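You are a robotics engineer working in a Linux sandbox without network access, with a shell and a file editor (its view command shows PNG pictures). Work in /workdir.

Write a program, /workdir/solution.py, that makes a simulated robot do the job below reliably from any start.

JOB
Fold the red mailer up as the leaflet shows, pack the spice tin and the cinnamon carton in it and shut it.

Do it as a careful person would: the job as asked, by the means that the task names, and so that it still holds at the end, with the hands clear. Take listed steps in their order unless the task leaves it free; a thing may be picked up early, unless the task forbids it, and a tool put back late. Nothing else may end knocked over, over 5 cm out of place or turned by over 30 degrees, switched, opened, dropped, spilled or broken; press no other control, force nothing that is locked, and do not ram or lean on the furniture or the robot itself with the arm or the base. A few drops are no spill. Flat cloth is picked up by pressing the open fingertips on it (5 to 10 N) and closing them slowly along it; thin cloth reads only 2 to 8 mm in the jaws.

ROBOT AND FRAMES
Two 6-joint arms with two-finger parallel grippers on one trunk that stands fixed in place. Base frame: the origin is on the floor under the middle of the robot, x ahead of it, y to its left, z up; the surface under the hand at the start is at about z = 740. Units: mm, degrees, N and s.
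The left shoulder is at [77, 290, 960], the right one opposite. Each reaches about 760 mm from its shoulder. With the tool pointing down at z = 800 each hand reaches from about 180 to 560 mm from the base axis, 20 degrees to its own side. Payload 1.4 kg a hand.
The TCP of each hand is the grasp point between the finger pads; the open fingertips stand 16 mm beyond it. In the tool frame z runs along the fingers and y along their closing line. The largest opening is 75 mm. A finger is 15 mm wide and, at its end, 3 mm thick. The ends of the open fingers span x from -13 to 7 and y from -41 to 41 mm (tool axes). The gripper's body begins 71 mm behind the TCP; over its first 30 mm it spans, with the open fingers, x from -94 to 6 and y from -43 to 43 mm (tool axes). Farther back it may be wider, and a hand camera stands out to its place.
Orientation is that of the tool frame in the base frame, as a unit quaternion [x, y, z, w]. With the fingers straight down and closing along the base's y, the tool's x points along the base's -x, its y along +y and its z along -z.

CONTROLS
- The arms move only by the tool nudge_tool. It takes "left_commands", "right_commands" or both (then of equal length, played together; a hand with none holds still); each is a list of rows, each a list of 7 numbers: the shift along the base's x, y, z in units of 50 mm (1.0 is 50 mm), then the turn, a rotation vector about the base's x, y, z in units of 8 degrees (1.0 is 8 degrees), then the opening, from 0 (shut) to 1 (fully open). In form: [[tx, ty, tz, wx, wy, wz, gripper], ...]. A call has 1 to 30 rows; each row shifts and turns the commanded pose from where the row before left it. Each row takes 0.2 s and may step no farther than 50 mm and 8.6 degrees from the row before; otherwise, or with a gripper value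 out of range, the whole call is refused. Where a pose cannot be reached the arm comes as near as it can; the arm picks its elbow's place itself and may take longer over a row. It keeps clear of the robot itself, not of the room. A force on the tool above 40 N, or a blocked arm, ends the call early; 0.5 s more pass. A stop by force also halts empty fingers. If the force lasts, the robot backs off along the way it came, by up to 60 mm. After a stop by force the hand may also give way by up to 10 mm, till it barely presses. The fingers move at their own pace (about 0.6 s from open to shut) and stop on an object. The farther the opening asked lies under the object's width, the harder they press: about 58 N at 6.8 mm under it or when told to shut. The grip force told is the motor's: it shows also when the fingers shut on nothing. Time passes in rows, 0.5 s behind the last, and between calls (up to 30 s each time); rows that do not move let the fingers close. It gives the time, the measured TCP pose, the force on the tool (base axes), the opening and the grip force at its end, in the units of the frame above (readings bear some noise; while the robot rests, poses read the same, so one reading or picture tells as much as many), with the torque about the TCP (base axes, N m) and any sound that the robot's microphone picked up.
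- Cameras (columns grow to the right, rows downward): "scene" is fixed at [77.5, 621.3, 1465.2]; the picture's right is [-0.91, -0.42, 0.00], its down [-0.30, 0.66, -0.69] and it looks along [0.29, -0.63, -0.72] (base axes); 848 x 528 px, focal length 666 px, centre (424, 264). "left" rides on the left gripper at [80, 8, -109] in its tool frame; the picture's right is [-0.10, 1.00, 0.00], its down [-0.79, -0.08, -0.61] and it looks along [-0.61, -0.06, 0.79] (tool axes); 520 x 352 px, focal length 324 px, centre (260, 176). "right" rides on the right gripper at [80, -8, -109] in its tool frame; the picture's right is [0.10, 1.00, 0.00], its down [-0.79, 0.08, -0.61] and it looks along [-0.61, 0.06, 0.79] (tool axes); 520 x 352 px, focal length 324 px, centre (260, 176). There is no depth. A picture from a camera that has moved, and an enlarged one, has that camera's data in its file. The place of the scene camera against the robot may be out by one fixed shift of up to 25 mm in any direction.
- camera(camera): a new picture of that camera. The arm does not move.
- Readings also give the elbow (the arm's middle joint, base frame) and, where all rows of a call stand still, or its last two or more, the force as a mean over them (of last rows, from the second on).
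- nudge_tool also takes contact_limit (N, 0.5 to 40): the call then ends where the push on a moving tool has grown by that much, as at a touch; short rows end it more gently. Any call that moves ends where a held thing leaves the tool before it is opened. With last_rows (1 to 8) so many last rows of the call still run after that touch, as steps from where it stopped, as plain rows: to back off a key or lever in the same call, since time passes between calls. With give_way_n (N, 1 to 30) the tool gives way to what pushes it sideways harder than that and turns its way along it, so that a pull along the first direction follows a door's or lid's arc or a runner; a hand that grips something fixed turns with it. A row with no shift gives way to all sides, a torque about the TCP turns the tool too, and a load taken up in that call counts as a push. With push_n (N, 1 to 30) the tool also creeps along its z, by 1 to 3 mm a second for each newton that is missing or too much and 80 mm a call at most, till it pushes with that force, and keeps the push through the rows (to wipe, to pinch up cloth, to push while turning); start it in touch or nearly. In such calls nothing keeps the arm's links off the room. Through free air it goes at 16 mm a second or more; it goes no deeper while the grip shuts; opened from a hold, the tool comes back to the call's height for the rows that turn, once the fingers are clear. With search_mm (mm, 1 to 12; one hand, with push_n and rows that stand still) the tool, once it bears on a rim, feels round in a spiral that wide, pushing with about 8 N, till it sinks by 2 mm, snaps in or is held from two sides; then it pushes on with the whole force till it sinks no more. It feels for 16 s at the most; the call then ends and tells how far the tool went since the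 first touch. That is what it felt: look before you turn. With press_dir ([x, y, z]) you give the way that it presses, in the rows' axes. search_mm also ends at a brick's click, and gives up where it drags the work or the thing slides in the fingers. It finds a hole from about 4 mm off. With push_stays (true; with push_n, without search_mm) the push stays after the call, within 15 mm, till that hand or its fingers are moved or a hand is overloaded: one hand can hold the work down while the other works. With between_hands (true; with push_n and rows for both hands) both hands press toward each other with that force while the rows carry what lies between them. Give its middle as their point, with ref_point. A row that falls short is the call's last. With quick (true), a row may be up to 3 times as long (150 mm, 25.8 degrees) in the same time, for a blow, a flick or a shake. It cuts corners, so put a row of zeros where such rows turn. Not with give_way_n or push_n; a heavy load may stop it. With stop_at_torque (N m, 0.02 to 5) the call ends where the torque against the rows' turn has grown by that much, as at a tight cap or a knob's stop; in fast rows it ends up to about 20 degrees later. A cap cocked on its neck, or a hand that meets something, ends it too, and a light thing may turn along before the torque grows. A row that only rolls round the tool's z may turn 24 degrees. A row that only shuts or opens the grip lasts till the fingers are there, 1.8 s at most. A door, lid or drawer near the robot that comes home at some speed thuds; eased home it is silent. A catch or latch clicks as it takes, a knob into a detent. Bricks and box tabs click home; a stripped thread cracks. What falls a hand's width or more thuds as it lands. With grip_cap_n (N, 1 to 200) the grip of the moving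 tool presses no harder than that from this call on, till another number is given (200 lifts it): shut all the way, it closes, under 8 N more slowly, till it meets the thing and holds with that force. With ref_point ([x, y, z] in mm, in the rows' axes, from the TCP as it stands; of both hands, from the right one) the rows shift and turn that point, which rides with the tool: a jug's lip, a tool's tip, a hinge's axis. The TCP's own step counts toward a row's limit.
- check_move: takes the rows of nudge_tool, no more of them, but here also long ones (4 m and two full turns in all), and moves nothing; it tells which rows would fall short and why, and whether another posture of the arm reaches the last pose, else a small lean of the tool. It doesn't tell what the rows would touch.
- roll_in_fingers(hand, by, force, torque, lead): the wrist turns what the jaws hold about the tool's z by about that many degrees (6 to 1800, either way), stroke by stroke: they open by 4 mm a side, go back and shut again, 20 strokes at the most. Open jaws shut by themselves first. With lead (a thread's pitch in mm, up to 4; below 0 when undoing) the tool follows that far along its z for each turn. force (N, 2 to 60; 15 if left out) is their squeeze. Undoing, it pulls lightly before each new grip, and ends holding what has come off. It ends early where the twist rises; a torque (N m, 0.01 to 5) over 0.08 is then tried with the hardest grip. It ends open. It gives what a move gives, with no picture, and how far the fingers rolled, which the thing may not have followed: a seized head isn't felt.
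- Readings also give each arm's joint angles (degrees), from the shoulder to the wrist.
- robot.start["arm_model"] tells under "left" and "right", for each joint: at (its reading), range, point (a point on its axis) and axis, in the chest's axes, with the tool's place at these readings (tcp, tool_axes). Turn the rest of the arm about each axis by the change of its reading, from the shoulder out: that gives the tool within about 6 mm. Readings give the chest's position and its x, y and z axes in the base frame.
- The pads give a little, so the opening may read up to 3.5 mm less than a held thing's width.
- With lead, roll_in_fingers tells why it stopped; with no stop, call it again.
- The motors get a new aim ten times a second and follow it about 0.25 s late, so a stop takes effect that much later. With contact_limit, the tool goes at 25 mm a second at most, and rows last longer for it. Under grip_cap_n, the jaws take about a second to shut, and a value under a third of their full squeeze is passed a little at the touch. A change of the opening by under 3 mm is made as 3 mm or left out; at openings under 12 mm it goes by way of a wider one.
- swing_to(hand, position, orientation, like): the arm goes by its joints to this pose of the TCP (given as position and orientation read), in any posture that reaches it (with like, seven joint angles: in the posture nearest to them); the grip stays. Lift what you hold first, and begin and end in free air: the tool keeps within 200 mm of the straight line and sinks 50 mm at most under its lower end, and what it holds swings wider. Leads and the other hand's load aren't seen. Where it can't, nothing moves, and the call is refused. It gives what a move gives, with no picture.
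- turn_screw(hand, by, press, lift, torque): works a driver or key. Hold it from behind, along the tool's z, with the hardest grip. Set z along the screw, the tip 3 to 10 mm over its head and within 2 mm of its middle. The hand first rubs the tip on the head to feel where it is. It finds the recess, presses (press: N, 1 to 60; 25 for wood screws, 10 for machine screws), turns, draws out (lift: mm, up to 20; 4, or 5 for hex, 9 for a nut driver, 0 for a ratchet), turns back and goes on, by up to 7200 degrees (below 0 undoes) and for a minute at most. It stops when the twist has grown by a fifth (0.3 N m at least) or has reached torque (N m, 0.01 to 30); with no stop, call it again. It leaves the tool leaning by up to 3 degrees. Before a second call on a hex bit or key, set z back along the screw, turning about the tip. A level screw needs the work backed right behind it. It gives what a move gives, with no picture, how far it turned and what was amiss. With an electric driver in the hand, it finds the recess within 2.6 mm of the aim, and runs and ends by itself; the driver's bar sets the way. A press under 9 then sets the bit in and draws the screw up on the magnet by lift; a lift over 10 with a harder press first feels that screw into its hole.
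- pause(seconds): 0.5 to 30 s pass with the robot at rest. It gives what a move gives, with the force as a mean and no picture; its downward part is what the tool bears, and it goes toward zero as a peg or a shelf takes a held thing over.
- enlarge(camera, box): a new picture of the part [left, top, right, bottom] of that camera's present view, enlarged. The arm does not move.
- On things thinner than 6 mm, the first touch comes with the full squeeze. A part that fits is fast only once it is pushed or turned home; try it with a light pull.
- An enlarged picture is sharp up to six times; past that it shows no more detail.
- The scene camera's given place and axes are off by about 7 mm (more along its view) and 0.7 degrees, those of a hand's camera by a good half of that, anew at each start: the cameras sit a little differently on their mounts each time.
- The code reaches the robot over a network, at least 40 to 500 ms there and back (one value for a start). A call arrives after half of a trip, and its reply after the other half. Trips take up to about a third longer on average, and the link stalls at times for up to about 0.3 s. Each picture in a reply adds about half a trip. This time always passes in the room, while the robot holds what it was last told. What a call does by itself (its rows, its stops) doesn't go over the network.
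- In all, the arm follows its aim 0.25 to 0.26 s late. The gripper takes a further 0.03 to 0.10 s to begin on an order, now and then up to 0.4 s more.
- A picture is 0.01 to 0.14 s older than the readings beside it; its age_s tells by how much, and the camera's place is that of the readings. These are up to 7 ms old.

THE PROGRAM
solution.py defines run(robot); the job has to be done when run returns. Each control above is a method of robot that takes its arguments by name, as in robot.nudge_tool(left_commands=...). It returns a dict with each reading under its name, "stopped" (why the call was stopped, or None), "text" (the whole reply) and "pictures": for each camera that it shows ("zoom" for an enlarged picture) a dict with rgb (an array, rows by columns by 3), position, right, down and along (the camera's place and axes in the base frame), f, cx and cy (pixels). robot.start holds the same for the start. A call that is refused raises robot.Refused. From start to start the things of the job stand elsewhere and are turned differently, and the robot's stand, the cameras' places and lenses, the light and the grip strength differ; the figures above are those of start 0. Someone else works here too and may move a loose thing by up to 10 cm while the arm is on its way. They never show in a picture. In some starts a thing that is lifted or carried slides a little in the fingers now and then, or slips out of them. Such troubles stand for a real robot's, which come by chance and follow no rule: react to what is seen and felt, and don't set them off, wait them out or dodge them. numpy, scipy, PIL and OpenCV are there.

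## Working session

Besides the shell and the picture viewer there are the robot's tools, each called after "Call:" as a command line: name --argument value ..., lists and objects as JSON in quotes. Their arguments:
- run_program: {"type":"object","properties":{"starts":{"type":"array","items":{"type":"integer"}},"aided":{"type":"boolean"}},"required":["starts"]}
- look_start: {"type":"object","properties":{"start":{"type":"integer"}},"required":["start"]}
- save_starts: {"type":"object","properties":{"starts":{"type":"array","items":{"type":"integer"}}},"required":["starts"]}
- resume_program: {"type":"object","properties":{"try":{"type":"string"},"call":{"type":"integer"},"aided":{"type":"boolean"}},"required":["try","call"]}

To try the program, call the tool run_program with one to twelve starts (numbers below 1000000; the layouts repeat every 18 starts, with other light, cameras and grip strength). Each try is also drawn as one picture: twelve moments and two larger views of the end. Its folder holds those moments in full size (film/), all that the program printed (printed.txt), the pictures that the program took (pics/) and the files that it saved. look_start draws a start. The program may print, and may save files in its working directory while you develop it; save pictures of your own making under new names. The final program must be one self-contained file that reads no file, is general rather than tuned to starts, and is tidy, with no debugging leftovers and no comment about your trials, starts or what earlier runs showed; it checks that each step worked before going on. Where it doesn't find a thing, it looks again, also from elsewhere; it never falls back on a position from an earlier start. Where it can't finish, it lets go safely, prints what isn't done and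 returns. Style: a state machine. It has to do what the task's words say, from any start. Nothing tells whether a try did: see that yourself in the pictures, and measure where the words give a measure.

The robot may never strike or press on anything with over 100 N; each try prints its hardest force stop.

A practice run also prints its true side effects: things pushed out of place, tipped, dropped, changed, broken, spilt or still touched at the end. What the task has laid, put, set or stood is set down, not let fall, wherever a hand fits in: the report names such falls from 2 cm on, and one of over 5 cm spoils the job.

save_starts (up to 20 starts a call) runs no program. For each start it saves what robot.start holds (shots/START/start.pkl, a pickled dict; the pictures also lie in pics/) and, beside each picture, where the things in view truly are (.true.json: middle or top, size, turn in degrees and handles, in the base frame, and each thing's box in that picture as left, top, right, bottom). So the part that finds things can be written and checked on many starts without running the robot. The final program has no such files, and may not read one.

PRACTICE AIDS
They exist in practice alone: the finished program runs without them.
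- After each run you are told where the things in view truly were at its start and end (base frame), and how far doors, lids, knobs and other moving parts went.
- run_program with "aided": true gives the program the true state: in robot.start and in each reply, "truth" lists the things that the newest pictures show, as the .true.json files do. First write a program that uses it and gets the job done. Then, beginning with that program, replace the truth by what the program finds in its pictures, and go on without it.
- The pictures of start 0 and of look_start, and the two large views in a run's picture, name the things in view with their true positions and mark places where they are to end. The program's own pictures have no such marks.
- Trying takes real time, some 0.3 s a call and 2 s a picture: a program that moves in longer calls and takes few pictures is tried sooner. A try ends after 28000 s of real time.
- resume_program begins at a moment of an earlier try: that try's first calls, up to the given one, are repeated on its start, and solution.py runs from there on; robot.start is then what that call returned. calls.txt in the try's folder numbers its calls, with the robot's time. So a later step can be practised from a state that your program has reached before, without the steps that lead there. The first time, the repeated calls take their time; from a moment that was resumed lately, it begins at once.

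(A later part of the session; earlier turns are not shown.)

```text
truly, parts that move: red mailer right outer wall turns from 90 (shut) to 0 (open) degrees: -0 at the start, -0 to 90.4 on the way, 89.6 at the end; red mailer right wall top turns from 90 (shut) to 0 (open) degrees: 0 at the start, -0.7 to 98.8 on the way, 89.7 at the end; red mailer left back ear turns from 90 (shut) to 0 (open) degrees: 0 at the start, -20.2 to 152.3 on the way, 89.5 at the end; red mailer left lid wing turns from 90 (shut) to 0 (open) degrees: 0 at the start, -2 to 166.9 on the way, 95.2 at the end; red mailer right inner wall turns from 90 (shut) to 0 (open) degrees: 0 at the start, 0 to 108.8 on the way, 89.7 at the end; red mailer right back ear turns from 90 (shut) to 0 (open) degrees: 0 at the start, -22.4 to 145.5 on the way, 89.5 at the end; red mailer right front ear turns from 90 (shut) to 0 (open) degrees: -0 at the start, -0 to 155.7 on the way, 89.5 at the end; red mailer back wall turns from 90 (shut) to 0 (open) degrees: -0 at the start, -0.1 to 146.1 on the way, 90.8 at the end
@18 Could not clear the way to the bench: the cinnamon carton is not in the jaws
again {'clear_way': 3, 'centre': 3, 'crease_back': 4, 'tuck_in': 2, 'press_lid': 7}

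start 75: the program ran to its end; ended at 1103 s after 519 calls; force stops 1, the hardest at 40 N; side effects: none; picture: runs/087_start75/film.png
truly, at the start (base frame, mm): red mailer middle [373.0, 64.0, 741.0], turned -92.0 degrees; spice tin middle [556.0, 281.0, 750.0], turned -125.0 degrees; red mailer inside top [377.0, 64.0, 743.0], turned -92.0 degrees; cinnamon carton middle [507.0, -249.0, 750.0], turned 164.0 degrees; red mailer right wall top middle [366.0, -103.0, 741.0], turned to 0.0 degrees (shut 90.0, open 0.0); red mailer right outer wall middle [368.0, -67.0, 741.0], turned to -0.0 degrees (shut 90.0, open 0.0); red mailer right inner wall middle [365.0, -138.0, 741.0], turned to 0.0 degrees (shut 90.0, open 0.0); red mailer right front ear middle [278.0, -53.0, 741.0], turned to -0.0 degrees (shut 90.0, open 0.0); red mailer right back ear middle [458.0, -61.0, 741.0], turned to 0.0 degrees (shut 90.0, open 0.0); red mailer front wall middle [282.0, 68.0, 741.0], turned to 0.0 degrees (shut 90.0, open 0.0); red mailer back wall middle [465.0, 60.0, 741.0], turned to -0.0 degrees (shut 90.0, open 0.0); red mailer right lid wing middle [550.0, -55.0, 741.0], turned to 0.0 degrees (shut 90.0, open 0.0); red mailer lid middle [555.0, 56.0, 741.0], turned to -0.0 degrees (shut 90.0, open 0.0); red mailer left inner wall middle [382.0, 266.0, 741.0], turned to 0.0 degrees (shut 90.0, open 0.0); red mailer left front ear middle [289.0, 189.0, 741.0], turned to -0.0 degrees (shut 90.0, open 0.0); red mailer left outer wall middle [379.0, 195.0, 741.0], turned to -0.0 degrees (shut 90.0, open 0.0)
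truly, at the end (base frame, mm): red mailer right wall top middle [381.0, -98.0, 807.0], turned to 87.3 degrees (shut 90.0, open 0.0); red mailer left wall top middle [387.0, 93.0, 807.0], turned to 88.7 degrees (shut 90.0, open 0.0); red mailer right lid wing middle [383.0, -88.0, 780.0], turned to 94.2 degrees (shut 90.0, open 0.0); red mailer left lid wing middle [388.0, 82.0, 780.0], turned to 95.5 degrees (shut 90.0, open 0.0); red mailer left outer wall middle [387.0, 96.0, 774.0], turned to 89.6 degrees (shut 90.0, open 0.0); red mailer right outer wall middle [381.0, -101.0, 774.0], turned to 89.6 degrees (shut 90.0, open 0.0); red mailer right inner wall middle [381.0, -94.0, 775.0], turned to 92.0 degrees (shut 90.0, open 0.0); red mailer left inner wall middle [387.0, 89.0, 775.0], turned to 90.7 degrees (shut 90.0, open 0.0); red mailer lid middle [385.0, -3.0, 804.0], turned to 91.5 degrees (shut 90.0, open 0.0); red mailer back wall middle [443.0, -4.0, 774.0], turned to 90.8 degrees (shut 90.0, open 0.0); red mailer tuck flap middle [328.0, -1.0, 773.0], turned to 88.1 degrees (shut 90.0, open 0.0); red mailer front wall middle [325.0, -1.0, 774.0], turned to 89.4 degrees (shut 90.0, open 0.0); leaflet middle [778.0, 52.0, 873.0], turned -90.0 degrees
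truly, parts that move: red mailer right wall top turns from 90 (shut) to 0 (open) degrees: 0 at the start, -0.6 to 98.8 on the way, 87.3 at the end; red mailer right outer wall turns from 90 (shut) to 0 (open) degrees: -0 at the start, -0.7 to 90.4 on the way, 89.6 at the end; red mailer right inner wall turns from 90 (shut) to 0 (open) degrees: 0 at the start, 0 to 108.3 on the way, 92 at the end; red mailer right front ear turns from 90 (shut) to 0 (open) degrees: -0 at the start, -0 to 158.1 on the way, 89.5 at the end; red mailer right back ear turns from 90 (shut) to 0 (open) degrees: 0 at the start, -35.9 to 145.8 on the way, 89.5 at the end; red mailer front wall turns from 90 (shut) to 0 (open) degrees: 0 at the start, 0 to 102.6 on the way, 89.4 at the end; red mailer back wall turns from 90 (shut) to 0 (open) degrees: -0 at the start, -0.1 to 149.9 on the way, 90.8 at the end; red mailer right lid wing turns from 90 (shut) to 0 (open) degrees: 0 at the start, -6.3 to 164.5 on the way, 94.2 at the end
@91 Could not prise the blank off the table: the mailer is not where it should be
@282 Could not lock the right wall: a move ended early: stopped in row 3 (left hand): the force on the tool passed its limit at 40 N (the readings are from
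@519 The mailer is folded, packed and shut.
again {'clear_way': 2, 'lay_blank': 4, 'prise_wing': 4, 'raise_back': 2, 'crease_back': 2, 'left_ears': 2, 'right_wall': 3, 'pack_tight': 3}

start 77: the program ran to its end; ended at 181 s after 100 calls; force stops 0; side effects: none; picture: runs/087_start77/film.png
truly, at the start (base frame, mm): red mailer middle [308.0, 69.0, 741.0], turned -106.0 degrees; spice tin middle [349.0, 380.0, 750.0], turned -50.0 degrees; red mailer inside top [312.0, 67.0, 743.0], turned -106.0 degrees; cinnamon carton middle [338.0, -305.0, 750.0], turned -141.0 degrees; red mailer right outer wall middle [272.0, -57.0, 741.0], turned to -0.0 degrees (shut 90.0, open 0.0); red mailer right wall top middle [262.0, -92.0, 741.0], turned to 0.0 degrees (shut 90.0, open 0.0); red mailer right inner wall middle [253.0, -126.0, 741.0], turned to 0.0 degrees (shut 90.0, open 0.0); red mailer right back ear middle [362.0, -73.0, 741.0], turned to 0.0 degrees (shut 90.0, open 0.0); red mailer right front ear middle [188.0, -24.0, 741.0], turned to -0.0 degrees (shut 90.0, open 0.0); red mailer left wall top middle [353.0, 229.0, 741.0], turned to 0.0 degrees (shut 90.0, open 0.0); red mailer left outer wall middle [343.0, 195.0, 741.0], turned to -0.0 degrees (shut 90.0, open 0.0); red mailer left inner wall middle [363.0, 263.0, 741.0], turned to 0.0 degrees (shut 90.0, open 0.0); red mailer front wall middle [220.0, 93.0, 741.0], turned to 0.0 degrees (shut 90.0, open 0.0); red mailer back wall middle [396.0, 44.0, 741.0], turned to -0.0 degrees (shut 90.0, open 0.0); red mailer left front ear middle [254.0, 210.0, 741.0], turned to -0.0 degrees (shut 90.0, open 0.0); red mailer right lid wing middle [453.0, -88.0, 741.0], turned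 to 0.0 degrees (shut 90.0, open 0.0)
truly, at the end (base frame, mm): red mailer middle [416.0, -2.0, 741.0], turned -81.0 degrees; spice tin middle [349.0, 380.0, 750.0], turned -50.0 degrees; red mailer inside top [420.0, -1.0, 743.0], turned -81.0 degrees; cinnamon carton middle [344.0, -336.0, 750.0], turned -170.0 degrees; red mailer left lid wing middle [536.0, 130.0, 834.0], turned to 0.1 degrees (shut 90.0, open 0.0); red mailer right front ear middle [345.0, -136.0, 742.0], turned to 0.0 degrees (shut 90.0, open 0.0); red mailer left front ear middle [308.0, 104.0, 742.0], turned to 1.4 degrees (shut 90.0, open 0.0); red mailer left wall top middle [390.0, 163.0, 742.0], turned to 0.2 degrees (shut 90.0, open 0.0); red mailer left outer wall middle [395.0, 128.0, 742.0], turned to 0.7 degrees (shut 90.0, open 0.0); red mailer left inner wall middle [384.0, 198.0, 743.0], turned to 0.0 degrees (shut 90.0, open 0.0); red mailer left back ear middle [476.0, 131.0, 765.0], turned to -1.1 degrees (shut 90.0, open 0.0); red mailer right outer wall middle [436.0, -131.0, 742.0], turned to 0.7 degrees (shut 90.0, open 0.0); red mailer right lid wing middle [564.0, -89.0, 840.0], turned to 22.3 degrees (shut 90.0, open 0.0); red mailer right wall top middle [442.0, -167.0, 742.0], turned to -0.0 degrees (shut 90.0, open 0.0); red mailer right inner wall middle [447.0, -201.0, 743.0], turned to -0.1 degrees (shut 90.0, open 0.0); red mailer front wall middle [325.0, -16.0, 742.0], turned to 0.0 degrees (shut 90.0, open 0.0)
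truly, parts that move: red mailer right outer wall turns from 90 (shut) to 0 (open) degrees: -0 at the start, -0 to 1.7 on the way, 0.7 at the end; red mailer right wall top turns from 90 (shut) to 0 (open) degrees: 0 at the start, 0 to 0.2 on the way, -0 at the end; red mailer right inner wall turns from 90 (shut) to 0 (open) degrees: 0 at the start, -0.1 to 0 on the way, -0.1 at the end; red mailer right back ear turns from 90 (shut) to 0 (open) degrees: 0 at the start, 0 to 0.2 on the way, 0.2 at the end; red mailer right front ear turns from 90 (shut) to 0 (open) degrees: -0 at the start, -0 to -0 on the way, 0 at the end; red mailer left wall top turns from 90 (shut) to 0 (open) degrees: 0 at the start, 0 to 0.2 on the way, 0.2 at the end; red mailer left outer wall turns from 90 (shut) to 0 (open) degrees: -0 at the start, -0 to 2.4 on the way, 0.7 at the end; red mailer left inner wall turns from 90 (shut) to 0 (open) degrees: 0 at the start, 0 to 0 on the way, 0 at the end
@80 Could not crease the back wall: the right hand cannot reach [ 588. -169.  806.]
@88 Could not crease the back wall: the right hand cannot reach [ 590. -169.  804.]
@94 Could not crease the back wall: the right hand cannot reach [ 590. -169.  804.]
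again {'centre': 3, 'crease_back': 7}

start 78: the program ran to its end; ended at 911 s after 404 calls; force stops 0; side effects: none; picture: runs/087_start78/film.png
truly, at the start (base frame, mm): red mailer middle [307.0, 46.0, 741.0], turned -106.0 degrees; spice tin middle [516.0, 295.0, 750.0], turned 108.0 degrees; red mailer inside top [311.0, 45.0, 743.0], turned -106.0 degrees; cinnamon carton middle [410.0, -252.0, 750.0], turned -167.0 degrees; red mailer right outer wall middle [271.0, -80.0, 741.0], turned to -0.0 degrees (shut 90.0, open 0.0); red mailer right wall top middle [261.0, -114.0, 741.0], turned to 0.0 degrees (shut 90.0, open 0.0); red mailer right inner wall middle [251.0, -148.0, 741.0], turned to 0.0 degrees (shut 90.0, open 0.0); red mailer right back ear middle [360.0, -96.0, 741.0], turned to 0.0 degrees (shut 90.0, open 0.0); red mailer front wall middle [219.0, 71.0, 741.0], turned to 0.0 degrees (shut 90.0, open 0.0); red mailer back wall middle [395.0, 21.0, 741.0], turned to -0.0 degrees (shut 90.0, open 0.0); red mailer right lid wing middle [451.0, -111.0, 741.0], turned to 0.0 degrees (shut 90.0, open 0.0); red mailer lid middle [481.0, -4.0, 741.0], turned to -0.0 degrees (shut 90.0, open 0.0); red mailer left outer wall middle [343.0, 172.0, 741.0], turned to -0.0 degrees (shut 90.0, open 0.0); red mailer left front ear middle [254.0, 187.0, 741.0], turned to -0.0 degrees (shut 90.0, open 0.0); red mailer left back ear middle [427.0, 137.0, 741.0], turned to 0.0 degrees (shut 90.0, open 0.0); red mailer left inner wall middle [363.0, 240.0, 741.0], turned to 0.0 degrees (shut 90.0, open 0.0)
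truly, at the end (base frame, mm): red mailer left wall top middle [376.0, 94.0, 807.0], turned to 88.5 degrees (shut 90.0, open 0.0); red mailer right wall top middle [370.0, -96.0, 807.0], turned to 88.0 degrees (shut 90.0, open 0.0); red mailer left lid wing middle [375.0, 84.0, 784.0], turned to 95.1 degrees (shut 90.0, open 0.0); red mailer left outer wall middle [376.0, 97.0, 774.0], turned to 89.6 degrees (shut 90.0, open 0.0); red mailer right lid wing middle [370.0, -86.0, 783.0], turned to 93.8 degrees (shut 90.0, open 0.0); red mailer left inner wall middle [376.0, 90.0, 775.0], turned to 90.8 degrees (shut 90.0, open 0.0); red mailer right outer wall middle [370.0, -100.0, 774.0], turned to 89.6 degrees (shut 90.0, open 0.0); red mailer right inner wall middle [371.0, -92.0, 775.0], turned to 91.3 degrees (shut 90.0, open 0.0); red mailer lid middle [374.0, -1.0, 808.0], turned to 88.0 degrees (shut 90.0, open 0.0); red mailer tuck flap middle [317.0, 1.0, 779.0], turned to 91.6 degrees (shut 90.0, open 0.0); red mailer back wall middle [432.0, -3.0, 774.0], turned to 91.0 degrees (shut 90.0, open 0.0); red mailer front wall middle [314.0, 1.0, 774.0], turned to 89.3 degrees (shut 90.0, open 0.0); leaflet middle [731.0, 0.0, 873.0], turned -90.0 degrees
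truly, parts that move: red mailer right outer wall turns from 90 (shut) to 0 (open) degrees: -0 at the start, -0 to 90.4 on the way, 89.6 at the end; red mailer right wall top turns from 90 (shut) to 0 (open) degrees: 0 at the start, -0.1 to 99.2 on the way, 88 at the end; red mailer right inner wall turns from 90 (shut) to 0 (open) degrees: 0 at the start, -0.1 to 110.4 on the way, 91.3 at the end; red mailer right back ear turns from 90 (shut) to 0 (open) degrees: 0 at the start, -18.2 to 143.1 on the way, 89.5 at the end; red mailer front wall turns from 90 (shut) to 0 (open) degrees: 0 at the start, 0 to 103.8 on the way, 89.3 at the end; red mailer back wall turns from 90 (shut) to 0 (open) degrees: -0 at the start, -0.1 to 144.8 on the way, 91 at the end; red mailer right lid wing turns from 90 (shut) to 0 (open) degrees: 0 at the start, 0 to 162.3 on the way, 93.8 at the end; red mailer lid turns from 90 (shut) to 0 (open) degrees: -0 at the start, -8.5 to 91.3 on the way, 88 at the end
@404 The mailer is folded, packed and shut.
again {'crease_back': 4}

start 79: the program ran to its end; ended at 175 s after 105 calls; force stops 0; side effects: none; picture: runs/087_start79/film.png
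truly, at the start (base frame, mm): red mailer middle [309.0, 7.0, 741.0], turned -110.0 degrees; spice tin middle [447.0, 278.0, 750.0], turned 23.0 degrees; red mailer inside top [313.0, 6.0, 743.0], turned -110.0 degrees; cinnamon carton middle [341.0, -311.0, 750.0], turned 76.0 degrees; red mailer left outer wall middle [355.0, 130.0, 741.0], turned to -0.0 degrees (shut 90.0, open 0.0); red mailer right outer wall middle [264.0, -116.0, 741.0], turned to -0.0 degrees (shut 90.0, open 0.0); red mailer right back ear middle [352.0, -138.0, 741.0], turned to 0.0 degrees (shut 90.0, open 0.0); red mailer right wall top middle [252.0, -149.0, 741.0], turned to 0.0 degrees (shut 90.0, open 0.0); red mailer left front ear middle [267.0, 152.0, 741.0], turned to -0.0 degrees (shut 90.0, open 0.0); red mailer left wall top middle [367.0, 164.0, 741.0], turned to 0.0 degrees (shut 90.0, open 0.0); red mailer right inner wall middle [240.0, -182.0, 741.0], turned to 0.0 degrees (shut 90.0, open 0.0); red mailer left inner wall middle [379.0, 197.0, 741.0], turned to 0.0 degrees (shut 90.0, open 0.0); red mailer front wall middle [224.0, 39.0, 741.0], turned to 0.0 degrees (shut 90.0, open 0.0); red mailer left back ear middle [436.0, 90.0, 741.0], turned to 0.0 degrees (shut 90.0, open 0.0); red mailer right front ear middle [183.0, -75.0, 741.0], turned to -0.0 degrees (shut 90.0, open 0.0); red mailer back wall middle [396.0, -24.0, 741.0], turned to -0.0 degrees (shut 90.0, open 0.0)
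truly, at the end (base frame, mm): red mailer middle [418.0, -3.0, 741.0], turned -84.0 degrees; spice tin middle [433.0, 333.0, 750.0], turned -8.0 degrees; red mailer inside top [422.0, -3.0, 743.0], turned -84.0 degrees; cinnamon carton middle [330.0, -359.0, 750.0], turned 46.0 degrees; red mailer right front ear middle [341.0, -133.0, 742.0], turned to 0.2 degrees (shut 90.0, open 0.0); red mailer left front ear middle [316.0, 108.0, 743.0], turned to 1.4 degrees (shut 90.0, open 0.0); red mailer left wall top middle [400.0, 163.0, 742.0], turned to 0.2 degrees (shut 90.0, open 0.0); red mailer left outer wall middle [404.0, 127.0, 742.0], turned to 0.6 degrees (shut 90.0, open 0.0); red mailer left inner wall middle [397.0, 198.0, 743.0], turned to 0.1 degrees (shut 90.0, open 0.0); red mailer right outer wall middle [432.0, -133.0, 742.0], turned to 0.5 degrees (shut 90.0, open 0.0); red mailer left back ear middle [485.0, 126.0, 764.0], turned to -1.5 degrees (shut 90.0, open 0.0); red mailer right wall top middle [436.0, -169.0, 742.0], turned to 0.2 degrees (shut 90.0, open 0.0); red mailer left lid wing middle [556.0, 123.0, 823.0], turned to 0.1 degrees (shut 90.0, open 0.0); red mailer right inner wall middle [439.0, -204.0, 743.0], turned to -0.0 degrees (shut 90.0, open 0.0); red mailer front wall middle [327.0, -13.0, 742.0], turned to 0.8 degrees (shut 90.0, open 0.0); red mailer right back ear middle [510.0, -115.0, 765.0], turned to 0.1 degrees (shut 90.0, open 0.0)
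truly, parts that move: red mailer left outer wall turns from 90 (shut) to 0 (open) degrees: -0 at the start, -0 to 9.7 on the way, 0.6 at the end; red mailer right outer wall turns from 90 (shut) to 0 (open) degrees: -0 at the start, -0 to 0.6 on the way, 0.5 at the end; red mailer right back ear turns from 90 (shut) to 0 (open) degrees: 0 at the start, -0.1 to 0.2 on the way, 0.1 at the end; red mailer right wall top turns from 90 (shut) to 0 (open) degrees: 0 at the start, 0 to 0.3 on the way, 0.2 at the end; red mailer left front ear turns from 90 (shut) to 0 (open) degrees: -0 at the start, -0 to 8 on the way, 1.4 at the end; red mailer left wall top turns from 90 (shut) to 0 (open) degrees: 0 at the start, 0 to 0.2 on the way, 0.2 at the end; red mailer right inner wall turns from 90 (shut) to 0 (open) degrees: 0 at the start, 0 to 0 on the way, -0 at the end; red mailer left inner wall turns from 90 (shut) to 0 (open) degrees: 0 at the start, 0 to 0.1 on the way, 0.1 at the end
@91 Could not bend the back wall upright: the right hand cannot reach [ 598. -166.  787.]
@99 Could not bend the back wall upright: the right hand cannot reach [ 596. -169.  798.]
@105 Could not bend the back wall upright: the right hand cannot reach [ 595. -169.  800.]
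again {'centre': 4, 'bend_back': 7}

start 83: the program ran to its end; ended at 746 s after 354 calls; force stops 0; side effects: none; picture: runs/087_start83/film.png
truly, at the start (base frame, mm): red mailer middle [355.0, 100.0, 741.0], turned -99.0 degrees; spice tin middle [597.0, 327.0, 750.0], turned 117.0 degrees; red mailer inside top [359.0, 100.0, 743.0], turned -99.0 degrees; cinnamon carton middle [456.0, -301.0, 750.0], turned 80.0 degrees; red mailer right inner wall middle [322.0, -99.0, 741.0], turned to 0.0 degrees (shut 90.0, open 0.0); red mailer right wall top middle [328.0, -64.0, 741.0], turned to 0.0 degrees (shut 90.0, open 0.0); red mailer right front ear middle [247.0, -5.0, 741.0], turned to -0.0 degrees (shut 90.0, open 0.0); red mailer right outer wall middle [334.0, -29.0, 741.0], turned to -0.0 degrees (shut 90.0, open 0.0); red mailer right back ear middle [425.0, -34.0, 741.0], turned to 0.0 degrees (shut 90.0, open 0.0); red mailer front wall middle [265.0, 115.0, 741.0], turned to 0.0 degrees (shut 90.0, open 0.0); red mailer left inner wall middle [388.0, 300.0, 741.0], turned to 0.0 degrees (shut 90.0, open 0.0); red mailer left wall top middle [382.0, 265.0, 741.0], turned to 0.0 degrees (shut 90.0, open 0.0); red mailer back wall middle [446.0, 86.0, 741.0], turned to -0.0 degrees (shut 90.0, open 0.0); red mailer left front ear middle [286.0, 235.0, 741.0], turned to -0.0 degrees (shut 90.0, open 0.0); red mailer right lid wing middle [517.0, -39.0, 741.0], turned to 0.0 degrees (shut 90.0, open 0.0); red mailer left outer wall middle [377.0, 230.0, 741.0], turned to -0.0 degrees (shut 90.0, open 0.0)
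truly, at the end (base frame, mm): red mailer right wall top middle [360.0, -104.0, 807.0], turned to 89.9 degrees (shut 90.0, open 0.0); red mailer left wall top middle [368.0, 86.0, 807.0], turned to 87.3 degrees (shut 90.0, open 0.0); red mailer right lid wing middle [360.0, -94.0, 783.0], turned to 95.2 degrees (shut 90.0, open 0.0); red mailer right outer wall middle [360.0, -108.0, 774.0], turned to 89.6 degrees (shut 90.0, open 0.0); red mailer right inner wall middle [360.0, -100.0, 775.0], turned to 89.4 degrees (shut 90.0, open 0.0); red mailer left lid wing middle [368.0, 76.0, 783.0], turned to 94.7 degrees (shut 90.0, open 0.0); red mailer left outer wall middle [369.0, 89.0, 774.0], turned to 89.6 degrees (shut 90.0, open 0.0); red mailer left inner wall middle [368.0, 82.0, 775.0], turned to 92.1 degrees (shut 90.0, open 0.0); red mailer lid middle [365.0, -9.0, 807.0], turned to 89.0 degrees (shut 90.0, open 0.0); red mailer back wall middle [423.0, -12.0, 774.0], turned to 90.8 degrees (shut 90.0, open 0.0); red mailer tuck flap middle [308.0, -7.0, 778.0], turned to 90.6 degrees (shut 90.0, open 0.0); red mailer front wall middle [305.0, -7.0, 774.0], turned to 89.4 degrees (shut 90.0, open 0.0); leaflet middle [778.0, 120.0, 873.0], turned -89.0 degrees
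truly, parts that move: red mailer right inner wall turns from 90 (shut) to 0 (open) degrees: 0 at the start, 0 to 108.5 on the way, 89.4 at the end; red mailer right wall top turns from 90 (shut) to 0 (open) degrees: 0 at the start, -0.8 to 99.5 on the way, 89.9 at the end; red mailer right front ear turns from 90 (shut) to 0 (open) degrees: -0 at the start, -10.5 to 158.3 on the way, 89.5 at the end; red mailer right outer wall turns from 90 (shut) to 0 (open) degrees: -0 at the start, -0.1 to 90.4 on the way, 89.6 at the end; red mailer right back ear turns from 90 (shut) to 0 (open) degrees: 0 at the start, -21.1 to 148 on the way, 89.5 at the end; red mailer front wall turns from 90 (shut) to 0 (open) degrees: 0 at the start, 0 to 103.1 on the way, 89.4 at the end; red mailer left inner wall turns from 90 (shut) to 0 (open) degrees: 0 at the start, 0 to 110.3 on the way, 92.1 at the end; red mailer left wall top turns from 90 (shut) to 0 (open) degrees: 0 at the start, 0 to 89 on the way, 87.3 at the end
@18 Could not clear the way to the bench: a move ended early: stopped in row 3 (right hand): the held thing left the tool; the commanded pose is now the m
@354 The mailer is folded, packed and shut.
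again {'clear_way': 3}

start 84: the program ran to its end; ended at 887 s after 405 calls; force stops 0; side effects: none; picture: runs/087_start84/film.png
truly, at the start (base frame, mm): red mailer middle [424.0, 90.0, 741.0], turned -72.0 degrees; spice tin middle [533.0, 431.0, 750.0], turned -173.0 degrees; red mailer inside top [427.0, 92.0, 743.0], turned -72.0 degrees; cinnamon carton middle [651.0, -188.0, 750.0], turned -6.0 degrees; red mailer left front ear middle [300.0, 177.0, 741.0], turned to -0.0 degrees (shut 90.0, open 0.0); red mailer left outer wall middle [382.0, 215.0, 741.0], turned to -0.0 degrees (shut 90.0, open 0.0); red mailer left wall top middle [371.0, 249.0, 741.0], turned to 0.0 degrees (shut 90.0, open 0.0); red mailer left inner wall middle [360.0, 282.0, 741.0], turned to 0.0 degrees (shut 90.0, open 0.0); red mailer front wall middle [337.0, 62.0, 741.0], turned to 0.0 degrees (shut 90.0, open 0.0); red mailer left back ear middle [471.0, 234.0, 741.0], turned to 0.0 degrees (shut 90.0, open 0.0); red mailer back wall middle [511.0, 119.0, 741.0], turned to -0.0 degrees (shut 90.0, open 0.0); red mailer right front ear middle [376.0, -53.0, 741.0], turned to -0.0 degrees (shut 90.0, open 0.0); red mailer right outer wall middle [465.0, -34.0, 741.0], turned to -0.0 degrees (shut 90.0, open 0.0); red mailer left lid wing middle [562.0, 253.0, 741.0], turned to 0.0 degrees (shut 90.0, open 0.0); red mailer lid middle [596.0, 147.0, 741.0], turned to -0.0 degrees (shut 90.0, open 0.0); red mailer right wall top middle [476.0, -68.0, 741.0], turned to 0.0 degrees (shut 90.0, open 0.0)
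truly, at the end (base frame, mm): red mailer left wall top middle [378.0, 86.0, 807.0], turned to 89.2 degrees (shut 90.0, open 0.0); red mailer right wall top middle [365.0, -104.0, 807.0], turned to 90.2 degrees (shut 90.0, open 0.0); red mailer left lid wing middle [375.0, 76.0, 789.0], turned to 94.6 degrees (shut 90.0, open 0.0); red mailer right lid wing middle [363.0, -94.0, 789.0], turned to 95.2 degrees (shut 90.0, open 0.0); red mailer left outer wall middle [378.0, 89.0, 774.0], turned to 89.6 degrees (shut 90.0, open 0.0); red mailer right outer wall middle [365.0, -108.0, 774.0], turned to 89.6 degrees (shut 90.0, open 0.0); red mailer lid middle [372.0, -9.0, 813.0], turned to 82.9 degrees (shut 90.0, open 0.0); red mailer tuck flap middle [315.0, -6.0, 790.0], turned to 95.9 degrees (shut 90.0, open 0.0); red mailer back wall middle [430.0, -13.0, 774.0], turned to 90.9 degrees (shut 90.0, open 0.0); red mailer front wall middle [312.0, -5.0, 774.0], turned to 89.4 degrees (shut 90.0, open 0.0)
truly, parts that move: red mailer left front ear turns from 90 (shut) to 0 (open) degrees: -0 at the start, -0 to 157.7 on the way, 89.5 at the end; red mailer left outer wall turns from 90 (shut) to 0 (open) degrees: -0 at the start, -0 to 90.4 on the way, 89.6 at the end; red mailer left wall top turns from 90 (shut) to 0 (open) degrees: 0 at the start, 0 to 95.4 on the way, 89.2 at the end; red mailer left inner wall turns from 90 (shut) to 0 (open) degrees: 0 at the start, -0.1 to 110.4 on the way, 90.2 at the end; red mailer front wall turns from 90 (shut) to 0 (open) degrees: 0 at the start, 0 to 103.1 on the way, 89.4 at the end; red mailer left back ear turns from 90 (shut) to 0 (open) degrees: 0 at the start, -19.2 to 147.4 on the way, 89.5 at the end; red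 mailer back wall turns from 90 (shut) to 0 (open) degrees: -0 at the start, -0.1 to 145.1 on the way, 90.9 at the end; red mailer right front ear turns from 90 (shut) to 0 (open) degrees: -0 at the start, -1.4 to 160.9 on the way, 89.5 at the end
@405 The mailer is folded, packed and shut.
again {'centre': 3, 'crease_back': 4, 'press_lid': 4}

start 86: the program ran to its end; ended at 822 s after 366 calls; force stops 0; side effects: none; picture: runs/087_start86/film.png
truly, at the start (base frame, mm): red mailer middle [305.0, -51.0, 741.0], turned -110.0 degrees; spice tin middle [480.0, 305.0, 750.0], turned -11.0 degrees; red mailer inside top [309.0, -52.0, 743.0], turned -110.0 degrees; cinnamon carton middle [300.0, -414.0, 750.0], turned -62.0 degrees; red mailer right back ear middle [349.0, -196.0, 741.0], turned to 0.0 degrees (shut 90.0, open 0.0); red mailer right outer wall middle [261.0, -174.0, 741.0], turned to -0.0 degrees (shut 90.0, open 0.0); red mailer right wall top middle [249.0, -208.0, 741.0], turned to 0.0 degrees (shut 90.0, open 0.0); red mailer right lid wing middle [439.0, -217.0, 741.0], turned to 0.0 degrees (shut 90.0, open 0.0); red mailer right inner wall middle [237.0, -241.0, 741.0], turned to 0.0 degrees (shut 90.0, open 0.0); red mailer back wall middle [391.0, -82.0, 741.0], turned to -0.0 degrees (shut 90.0, open 0.0); red mailer lid middle [476.0, -112.0, 741.0], turned to -0.0 degrees (shut 90.0, open 0.0); red mailer right front ear middle [179.0, -134.0, 741.0], turned to -0.0 degrees (shut 90.0, open 0.0); red mailer front wall middle [219.0, -20.0, 741.0], turned to 0.0 degrees (shut 90.0, open 0.0); red mailer tuck flap middle [557.0, -142.0, 741.0], turned to -0.0 degrees (shut 90.0, open 0.0); red mailer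 left back ear middle [431.0, 33.0, 741.0], turned to 0.0 degrees (shut 90.0, open 0.0); red mailer left lid wing middle [514.0, -8.0, 741.0], turned to 0.0 degrees (shut 90.0, open 0.0)
truly, at the end (base frame, mm): red mailer middle [374.0, -5.0, 741.0], turned -90.0 degrees; red mailer left wall top middle [374.0, 90.0, 807.0], turned to 89.8 degrees (shut 90.0, open 0.0); red mailer right wall top middle [374.0, -100.0, 807.0], turned to 89.1 degrees (shut 90.0, open 0.0); red mailer left lid wing middle [375.0, 80.0, 780.0], turned to 94.4 degrees (shut 90.0, open 0.0); red mailer right lid wing middle [374.0, -90.0, 780.0], turned to 94.9 degrees (shut 90.0, open 0.0); red mailer left outer wall middle [374.0, 94.0, 774.0], turned to 89.6 degrees (shut 90.0, open 0.0); red mailer right outer wall middle [374.0, -103.0, 774.0], turned to 89.6 degrees (shut 90.0, open 0.0); red mailer left inner wall middle [374.0, 87.0, 775.0], turned to 89.6 degrees (shut 90.0, open 0.0); red mailer right inner wall middle [374.0, -96.0, 775.0], turned to 90.3 degrees (shut 90.0, open 0.0); red mailer lid middle [374.0, -5.0, 804.0], turned to 91.0 degrees (shut 90.0, open 0.0); red mailer back wall middle [432.0, -5.0, 774.0], turned to 91.1 degrees (shut 90.0, open 0.0); red mailer tuck flap middle [318.0, -5.0, 773.0], turned to 88.6 degrees (shut 90.0, open 0.0); red mailer front wall middle [315.0, -5.0, 774.0], turned to 89.3 degrees (shut 90.0, open 0.0); leaflet middle [737.0, -3.0, 873.0], turned -90.0 degrees
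truly, parts that move: red mailer right back ear turns from 90 (shut) to 0 (open) degrees: 0 at the start, -22.6 to 150.3 on the way, 89.5 at the end; red mailer right outer wall turns from 90 (shut) to 0 (open) degrees: -0 at the start, -0 to 90.4 on the way, 89.6 at the end; red mailer right wall top turns from 90 (shut) to 0 (open) degrees: 0 at the start, 0 to 99.3 on the way, 89.1 at the end; red mailer right lid wing turns from 90 (shut) to 0 (open) degrees: 0 at the start, -0.1 to 165.4 on the way, 94.9 at the end; red mailer right inner wall turns from 90 (shut) to 0 (open) degrees: 0 at the start, -0.1 to 108.2 on the way, 90.3 at the end; red mailer back wall turns from 90 (shut) to 0 (open) degrees: -0 at the start, -0.1 to 146.8 on the way, 91.1 at the end; red mailer lid turns from 90 (shut) to 0 (open) degrees: -0 at the start, -47.7 to 91.2 on the way, 91 at the end; red mailer right front ear turns from 90 (shut) to 0 (open) degrees: -0 at the start, -1.6 to 154.4 on the way, 89.5 at the end
@366 The mailer is folded, packed and shut.
again {'centre': 3, 'bend_back': 2, 'crease_back': 2}

start 87: the program ran to its end; ended at 767 s after 361 calls; force stops 0; side effects: none; picture: runs/087_start87/film.png
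truly, at the start (base frame, mm): red mailer middle [335.0, 3.0, 741.0], turned -110.0 degrees; spice tin middle [456.0, 318.0, 750.0], turned 62.0 degrees; red mailer inside top [339.0, 2.0, 743.0], turned -110.0 degrees; cinnamon carton middle [412.0, -337.0, 750.0], turned 138.0 degrees; red mailer right outer wall middle [290.0, -120.0, 741.0], turned to -0.0 degrees (shut 90.0, open 0.0); red mailer right wall top middle [277.0, -153.0, 741.0], turned to 0.0 degrees (shut 90.0, open 0.0); red mailer right inner wall middle [265.0, -186.0, 741.0], turned to 0.0 degrees (shut 90.0, open 0.0); red mailer right back ear middle [378.0, -142.0, 741.0], turned to 0.0 degrees (shut 90.0, open 0.0); red mailer left front ear middle [293.0, 148.0, 741.0], turned to -0.0 degrees (shut 90.0, open 0.0); red mailer left outer wall middle [381.0, 126.0, 741.0], turned to -0.0 degrees (shut 90.0, open 0.0); red mailer back wall middle [421.0, -28.0, 741.0], turned to -0.0 degrees (shut 90.0, open 0.0); red mailer left wall top middle [393.0, 160.0, 741.0], turned to 0.0 degrees (shut 90.0, open 0.0); red mailer right lid wing middle [467.0, -164.0, 741.0], turned to 0.0 degrees (shut 90.0, open 0.0); red mailer front wall middle [250.0, 35.0, 741.0], turned to 0.0 degrees (shut 90.0, open 0.0); red mailer left inner wall middle [405.0, 193.0, 741.0], turned to 0.0 degrees (shut 90.0, open 0.0); red mailer left back ear middle [462.0, 86.0, 741.0], turned to 0.0 degrees (shut 90.0, open 0.0)
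truly, at the end (base frame, mm): red mailer left wall top middle [389.0, 85.0, 807.0], turned to 89.8 degrees (shut 90.0, open 0.0); red mailer right wall top middle [398.0, -106.0, 807.0], turned to 90.2 degrees (shut 90.0, open 0.0); red mailer left lid wing middle [391.0, 74.0, 780.0], turned to 96.0 degrees (shut 90.0, open 0.0); red mailer right lid wing middle [398.0, -95.0, 780.0], turned to 94.4 degrees (shut 90.0, open 0.0); red mailer left outer wall middle [389.0, 88.0, 774.0], turned to 89.6 degrees (shut 90.0, open 0.0); red mailer right outer wall middle [398.0, -109.0, 774.0], turned to 89.6 degrees (shut 90.0, open 0.0); red mailer left inner wall middle [389.0, 81.0, 775.0], turned to 89.5 degrees (shut 90.0, open 0.0); red mailer right inner wall middle [398.0, -102.0, 774.0], turned to 89.1 degrees (shut 90.0, open 0.0); red mailer lid middle [394.0, -10.0, 804.0], turned to 91.5 degrees (shut 90.0, open 0.0); red mailer back wall middle [452.0, -8.0, 774.0], turned to 90.8 degrees (shut 90.0, open 0.0); red mailer tuck flap middle [337.0, -13.0, 773.0], turned to 88.1 degrees (shut 90.0, open 0.0); red mailer front wall middle [334.0, -13.0, 774.0], turned to 89.3 degrees (shut 90.0, open 0.0); leaflet middle [781.0, 0.0, 873.0], turned -90.0 degrees
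truly, parts that move: red mailer right outer wall turns from 90 (shut) to 0 (open) degrees: -0 at the start, -0 to 90.4 on the way, 89.6 at the end; red mailer right wall top turns from 90 (shut) to 0 (open) degrees: 0 at the start, 0 to 98.6 on the way, 90.2 at the end; red mailer right inner wall turns from 90 (shut) to 0 (open) degrees: 0 at the start, -0.1 to 106.7 on the way, 89.1 at the end; red mailer right back ear turns from 90 (shut) to 0 (open) degrees: 0 at the start, -32.9 to 157.1 on the way, 89.5 at the end; red mailer left front ear turns from 90 (shut) to 0 (open) degrees: -0 at the start, -0 to 155.1 on the way, 89.5 at the end; red mailer left outer wall turns from 90 (shut) to 0 (open) degrees: -0 at the start, -0.1 to 90.4 on the way, 89.6 at the end; red mailer back wall turns from 90 (shut) to 0 (open) degrees: -0 at the start, -0 to 149.9 on the way, 90.8 at the end; red mailer left wall top turns from 90 (shut) to 0 (open) degrees: 0 at the start, -0.7 to 98.3 on the way, 89.8 at the end
@27 Could not clear the way to the bench: a move ended early: stopped in row 1 (left hand): the held thing left the tool; the commanded pose is now the me
@361 The mailer is folded, packed and shut.
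again {'clear_way': 3, 'centre': 3, 'crease_back': 2}

start 89: the program ran to its end; ended at 116 s after 78 calls; force stops 0; side effects: none; picture: runs/087_start89/film.png
truly, at the start (base frame, mm): red mailer middle [380.0, -160.0, 741.0], turned -94.0 degrees; spice tin middle [325.0, 228.0, 750.0], turned -57.0 degrees; red mailer inside top [384.0, -161.0, 743.0], turned -94.0 degrees; cinnamon carton middle [441.0, -566.0, 750.0], turned -82.0 degrees; red mailer left front ear middle [298.0, -34.0, 741.0], turned to -0.0 degrees (shut 90.0, open 0.0); red mailer left outer wall middle [389.0, -30.0, 741.0], turned to -0.0 degrees (shut 90.0, open 0.0); red mailer left wall top middle [391.0, 6.0, 741.0], turned to 0.0 degrees (shut 90.0, open 0.0); red mailer left inner wall middle [393.0, 41.0, 741.0], turned to 0.0 degrees (shut 90.0, open 0.0); red mailer front wall middle [289.0, -155.0, 741.0], turned to 0.0 degrees (shut 90.0, open 0.0); red mailer left back ear middle [478.0, -45.0, 741.0], turned to 0.0 degrees (shut 90.0, open 0.0); red mailer back wall middle [472.0, -166.0, 741.0], turned to -0.0 degrees (shut 90.0, open 0.0); red mailer right front ear middle [283.0, -276.0, 741.0], turned to -0.0 degrees (shut 90.0, open 0.0); red mailer right outer wall middle [372.0, -291.0, 741.0], turned to -0.0 degrees (shut 90.0, open 0.0); red mailer right inner wall middle [368.0, -362.0, 741.0], turned to 0.0 degrees (shut 90.0, open 0.0); red mailer left lid wing middle [569.0, -61.0, 741.0], turned to 0.0 degrees (shut 90.0, open 0.0); red mailer right wall top middle [370.0, -327.0, 741.0], turned to 0.0 degrees (shut 90.0, open 0.0)
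truly, at the end (base frame, mm): red mailer middle [380.0, -160.0, 741.0], turned -94.0 degrees; spice tin middle [343.0, 231.0, 750.0], turned -55.0 degrees; red mailer inside top [384.0, -161.0, 743.0], turned -94.0 degrees; cinnamon carton middle [441.0, -566.0, 750.0], turned -82.0 degrees; red mailer front wall middle [289.0, -155.0, 741.0], turned to 0.0 degrees (shut 90.0, open 0.0); red mailer left inner wall middle [393.0, 41.0, 741.0], turned to 0.0 degrees (shut 90.0, open 0.0); red mailer left front ear middle [298.0, -34.0, 741.0], turned to -0.0 degrees (shut 90.0, open 0.0); red mailer left outer wall middle [389.0, -30.0, 741.0], turned to -0.0 degrees (shut 90.0, open 0.0); red mailer back wall middle [472.0, -166.0, 741.0], turned to -0.0 degrees (shut 90.0, open 0.0); red mailer left wall top middle [391.0, 6.0, 741.0], turned to 0.0 degrees (shut 90.0, open 0.0); red mailer right front ear middle [283.0, -276.0, 741.0], turned to -0.0 degrees (shut 90.0, open 0.0); red mailer right outer wall middle [372.0, -291.0, 741.0], turned to -0.0 degrees (shut 90.0, open 0.0); red mailer left back ear middle [478.0, -45.0, 741.0], turned to 0.0 degrees (shut 90.0, open 0.0); red mailer right wall top middle [370.0, -327.0, 741.0], turned to 0.0 degrees (shut 90.0, open 0.0); red mailer right back ear middle [463.0, -287.0, 741.0], turned to 0.0 degrees (shut 90.0, open 0.0); red mailer lid middle [562.0, -172.0, 741.0], turned to -0.0 degrees (shut 90.0, open 0.0)
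truly, parts that move: red mailer left front ear turns from 90 (shut) to 0 (open) degrees: -0 at the start, -0 to -0 on the way, -0 at the end; red mailer left outer wall turns from 90 (shut) to 0 (open) degrees: -0 at the start, -0 to -0 on the way, -0 at the end; red mailer left wall top turns from 90 (shut) to 0 (open) degrees: 0 at the start, 0 to 0 on the way, 0 at the end; red mailer left inner wall turns from 90 (shut) to 0 (open) degrees: 0 at the start, 0 to 0 on the way, 0 at the end; red mailer front wall turns from 90 (shut) to 0 (open) degrees: 0 at the start, 0 to 0 on the way, 0 at the end; red mailer left back ear turns from 90 (shut) to 0 (open) degrees: 0 at the start, 0 to 0 on the way, 0 at the end; red mailer back wall turns from 90 (shut) to 0 (open) degrees: -0 at the start, -0 to -0 on the way, -0 at the end; red mailer right front ear turns from 90 (shut) to 0 (open) degrees: -0 at the start, -0 to -0 on the way, -0 at the end
@27 Could not clear the way to the bench: the spice tin is not in the jaws
@48 Could not clear the way to the bench: the spice tin is not in the jaws
@70 Could not clear the way to the bench: the spice tin is not in the jaws
again {'clear_way': 7}
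```

```bash
cd /workdir; cat src/c_motion.py
```

```text
# ---------------------------------------------------------------- moving the arms

class Snag(Exception):
    """A step did not go as planned."""


def require(condition, otherwise):
    if not condition:
        raise Snag(otherwise)


STIFFNESS = vec(80, 80, 80, 20, 15, 10)
FRICTION = vec(0.12, 0.5, 0.4, 0.2, 0.28, 0.2)
OPEN, SHUT = 75.0, 0.0
TIP = vec(2, 0, 16)


def row_size(a, b):
    return vec(np.linalg.norm(b[:3, 3] - a[:3, 3]), np.linalg.norm(turn_between(a, b)))


class Path:
    """Rows for one hand: the true pose wanted, the opening, and the force that the fingertips are to exert."""

    def __init__(self, hand, last, rows=()):
        self.hand, self.last, self.rows = hand, last, list(rows)

    def to(self, *poses, step=42, turn=7.5, grip=None, push=(0, 0, 0)):
        for goal in poses:
            start, opening, force = self.last
            count = int(np.ceil(max(*row_size(start, goal) / (step, turn), np.linalg.norm(force - push) / 4, 1)))
            self.rows += [(blend(start, goal, share), opening if grip is None else grip, force + share * (push - force))
                          for share in np.arange(1, count + 1) / count]
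            self.last = self.rows[-1]
        return self

    def stay(self, seconds, grip=None):
        self.last = (self.last[0], self.last[1] if grip is None else grip, self.last[2])
        self.rows += [self.last] * int(round(seconds / 0.2))
        return self


class Rig:
    """The two arms and their cameras, driven in true poses."""

    def __init__(self, robot):
        self.robot, self.reading = robot, dict(robot.start)
        self.belief = Belief({hand: inv(self.read(hand)) @ self.view(hand).told for hand in HANDS})
        self.aim, self.row, self.sense, self.clicks = {}, {}, {}, 0
        for hand in HANDS:
            self.restart(hand, self.width(hand))

    def restart(self, hand, opening):
        """Takes the motors' aim to be where the hand stands, as it is at the start and after a stop."""
        self.aim[hand], self.sense[hand] = self.read(hand), np.zeros(6)
        self.relax(hand, opening)

    def relax(self, hand, opening):
        """Lets the next path begin where the hand stands, with no force."""
        self.row[hand] = (self.tool(hand), opening, np.zeros(3))

    def call(self, control, **arguments):
        reply = getattr(self.robot, control)(**arguments)
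        self.clicks += str(reply.get("heard")).count("click")
        self.reading.update(reply)
        return reply

    def read(self, hand):
        return pose(self.reading[hand + "_position"], Rotation.from_quat(self.reading[hand + "_orientation"]).as_matrix())

    def tool(self, hand):
        return self.belief.true_tool(hand, self.read(hand))

    def width(self, hand):
        return self.reading[hand + "_gripper_width"]

    def lag(self, hand):
        """From where the fingertips are to where they should be."""
        return apply(self.row[hand][0], TIP) - apply(self.tool(hand), TIP)

    def view(self, camera):
        return View(camera, self.reading["pictures"][camera])

    def true_up(self, hand):
        """In free air a hand stands where it is told to, so a clear miss is an error in what its aim is taken to be."""
        read, wanted, aim = self.read(hand), self.belief.reading_for(hand, self.row[hand][0]), self.aim[hand]
        if (row_size(read, wanted) > (4.5, 1.5)).any():
            self.aim[hand] = blend(aim, pose((aim + read - wanted)[:3, 3], read[:3, :3] @ wanted[:3, :3].T @ aim[:3, :3]), 0.8)

    def look(self, camera):
        self.call("camera", camera=camera)
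        if camera in HANDS:
            self.true_up(camera)
        view = self.view(camera)
        self.belief.aim_view(view)
        return view

    def path(self, hand):
        return Path(hand, self.row[hand])

    def aims(self, hand, rows):
        """The motors' aims for these rows: offset so that the soft joints overcome their friction and exert the force."""
        aims, sense = [], self.sense[hand]
        before = arm_posture(hand, self.belief.reading_for(hand, self.row[hand][0]))[3]
        for goal, _, force in rows:
            aim = self.belief.reading_for(hand, goal)
            _, points, axes, angles = arm_posture(hand, aim)
            sense, before = np.clip(sense + (angles - before) / 0.35, -1, 1), angles
            torques = (axes * np.cross(apply(aim, TIP) - points, force)).sum(1) / 1000
            for point, axis, offset in reversed(list(zip(points, axes, np.degrees(torques / STIFFNESS) + FRICTION * sense))):
                aim = about(point, axis, offset) @ aim
            if arm_posture(hand, aim)[0] < -7:
                raise Snag(f"the {hand} hand cannot reach {np.round(goal[:3, 3])}")
            aims.append((aim, sense))
        return aims

    def steps(self, rows):
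        """The rows cut into steps that nudge_tool takes: for each the number of its row and the aims at its end."""
        plans = {hand: self.aims(hand, rows[hand]) for hand in rows}
        steps, before = [], dict(self.aim)
        for number in range(len(next(iter(rows.values())))):
            aims = {hand: plans[hand][number][0] for hand in rows}
            parts = 1 + int(max(np.max(row_size(before[hand], aims[hand]) / (49.5, 8.5)) for hand in rows))
            steps += [(number, {hand: blend(before[hand], aims[hand], part / parts) for hand in rows})
                      for part in range(1, parts + 1)]
            before = aims
        return steps, plans

    def send(self, steps, rows, options):
        """One call of nudge_tool. Gives its reply, and how many of the steps it began."""
        before, commands = dict(self.aim), {hand: [] for hand in rows}
        for number, aims in steps:
            for hand, aim in aims.items():
                commands[hand].append([*(aim - before[hand])[:3, 3] / 50, *turn_between(before[hand], aim) / 8,
                                       rows[hand][number][1] / OPEN])
            before = aims
        reply = self.call("nudge_tool", **{hand + "_commands": np.array(commands[hand]).tolist() for hand in rows}, **options)
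        short = {hand: str(reply[key]) for key in reply for hand in rows if key.startswith(hand + " hand out of reach")}
        row = re.search(r"row (\d+)", reply["stopped"] or "".join(short.values()))
        count = min(int(row[1]), len(steps)) if row else len(steps)
        before = steps[count - 2][1] if count > 1 else dict(self.aim)
        number, aims = steps[count - 1]
        self.aim.update(aims)
        self.row.update({hand: rows[hand][number] for hand in rows})
        for hand, text in short.items():
            missing = vec(*re.search(r"short by ([\d.]+) mm and ([\d.]+) deg", text).groups())
            shares = 1 - np.minimum(missing / (row_size(before[hand], aims[hand]) + 1e-6), 1)
            self.aim[hand] = pose(blend(before[hand], aims[hand], shares[0])[:3, 3], blend(before[hand], aims[hand], shares[1])[:3, :3])
            goal = [aims[hand] for row, aims in steps if row == number][-1]
            if (row_size(self.aim[hand], goal) > (16, 10)).any():
                raise Snag(f"the {hand} hand falls short: {text}")
        return reply, count

    def run(self, *paths, carrying=False, **options):
        """Plays the paths together. Card that springs out of the jaws is no reason to stop; a lost load is."""
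        length = max(len(path.rows) for path in paths)
        rows = {path.hand: path.rows + [path.last] * (length - len(path.rows)) for path in paths}
        while length:
            steps, plans = self.steps(rows)
            reply, count = self.send(steps[:30], rows, options)
            done = steps[count - 1][0] + 1
            self.sense.update({hand: plans[hand][done - 1][1] for hand in rows})
            if count < len(steps) and count == 30:
                done = steps[count][0]
            if reply["stopped"]:
                done -= 1
                rows = {hand: rows.get(hand, [self.row[hand]] * length) for hand in HANDS}
                for hand in HANDS:
                    self.restart(hand, self.row[hand][1])
                if carrying or "held thing" not in reply["stopped"]:
                    raise Snag(f"a move ended early: {reply['stopped']}")
            rows, length = {hand: rest[done:] for hand, rest in rows.items()}, length - done

    def try_run(self, path, **options):
        """Plays a path that may well end early; the other hand then takes up its hold again."""
        hold = self.path(OTHER[path.hand]).stay(0.2)
        try:
            self.run(path, **options)
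        except Snag:
            self.run(hold)

    def wait(self, seconds):
        self.call("pause", seconds=seconds)
```

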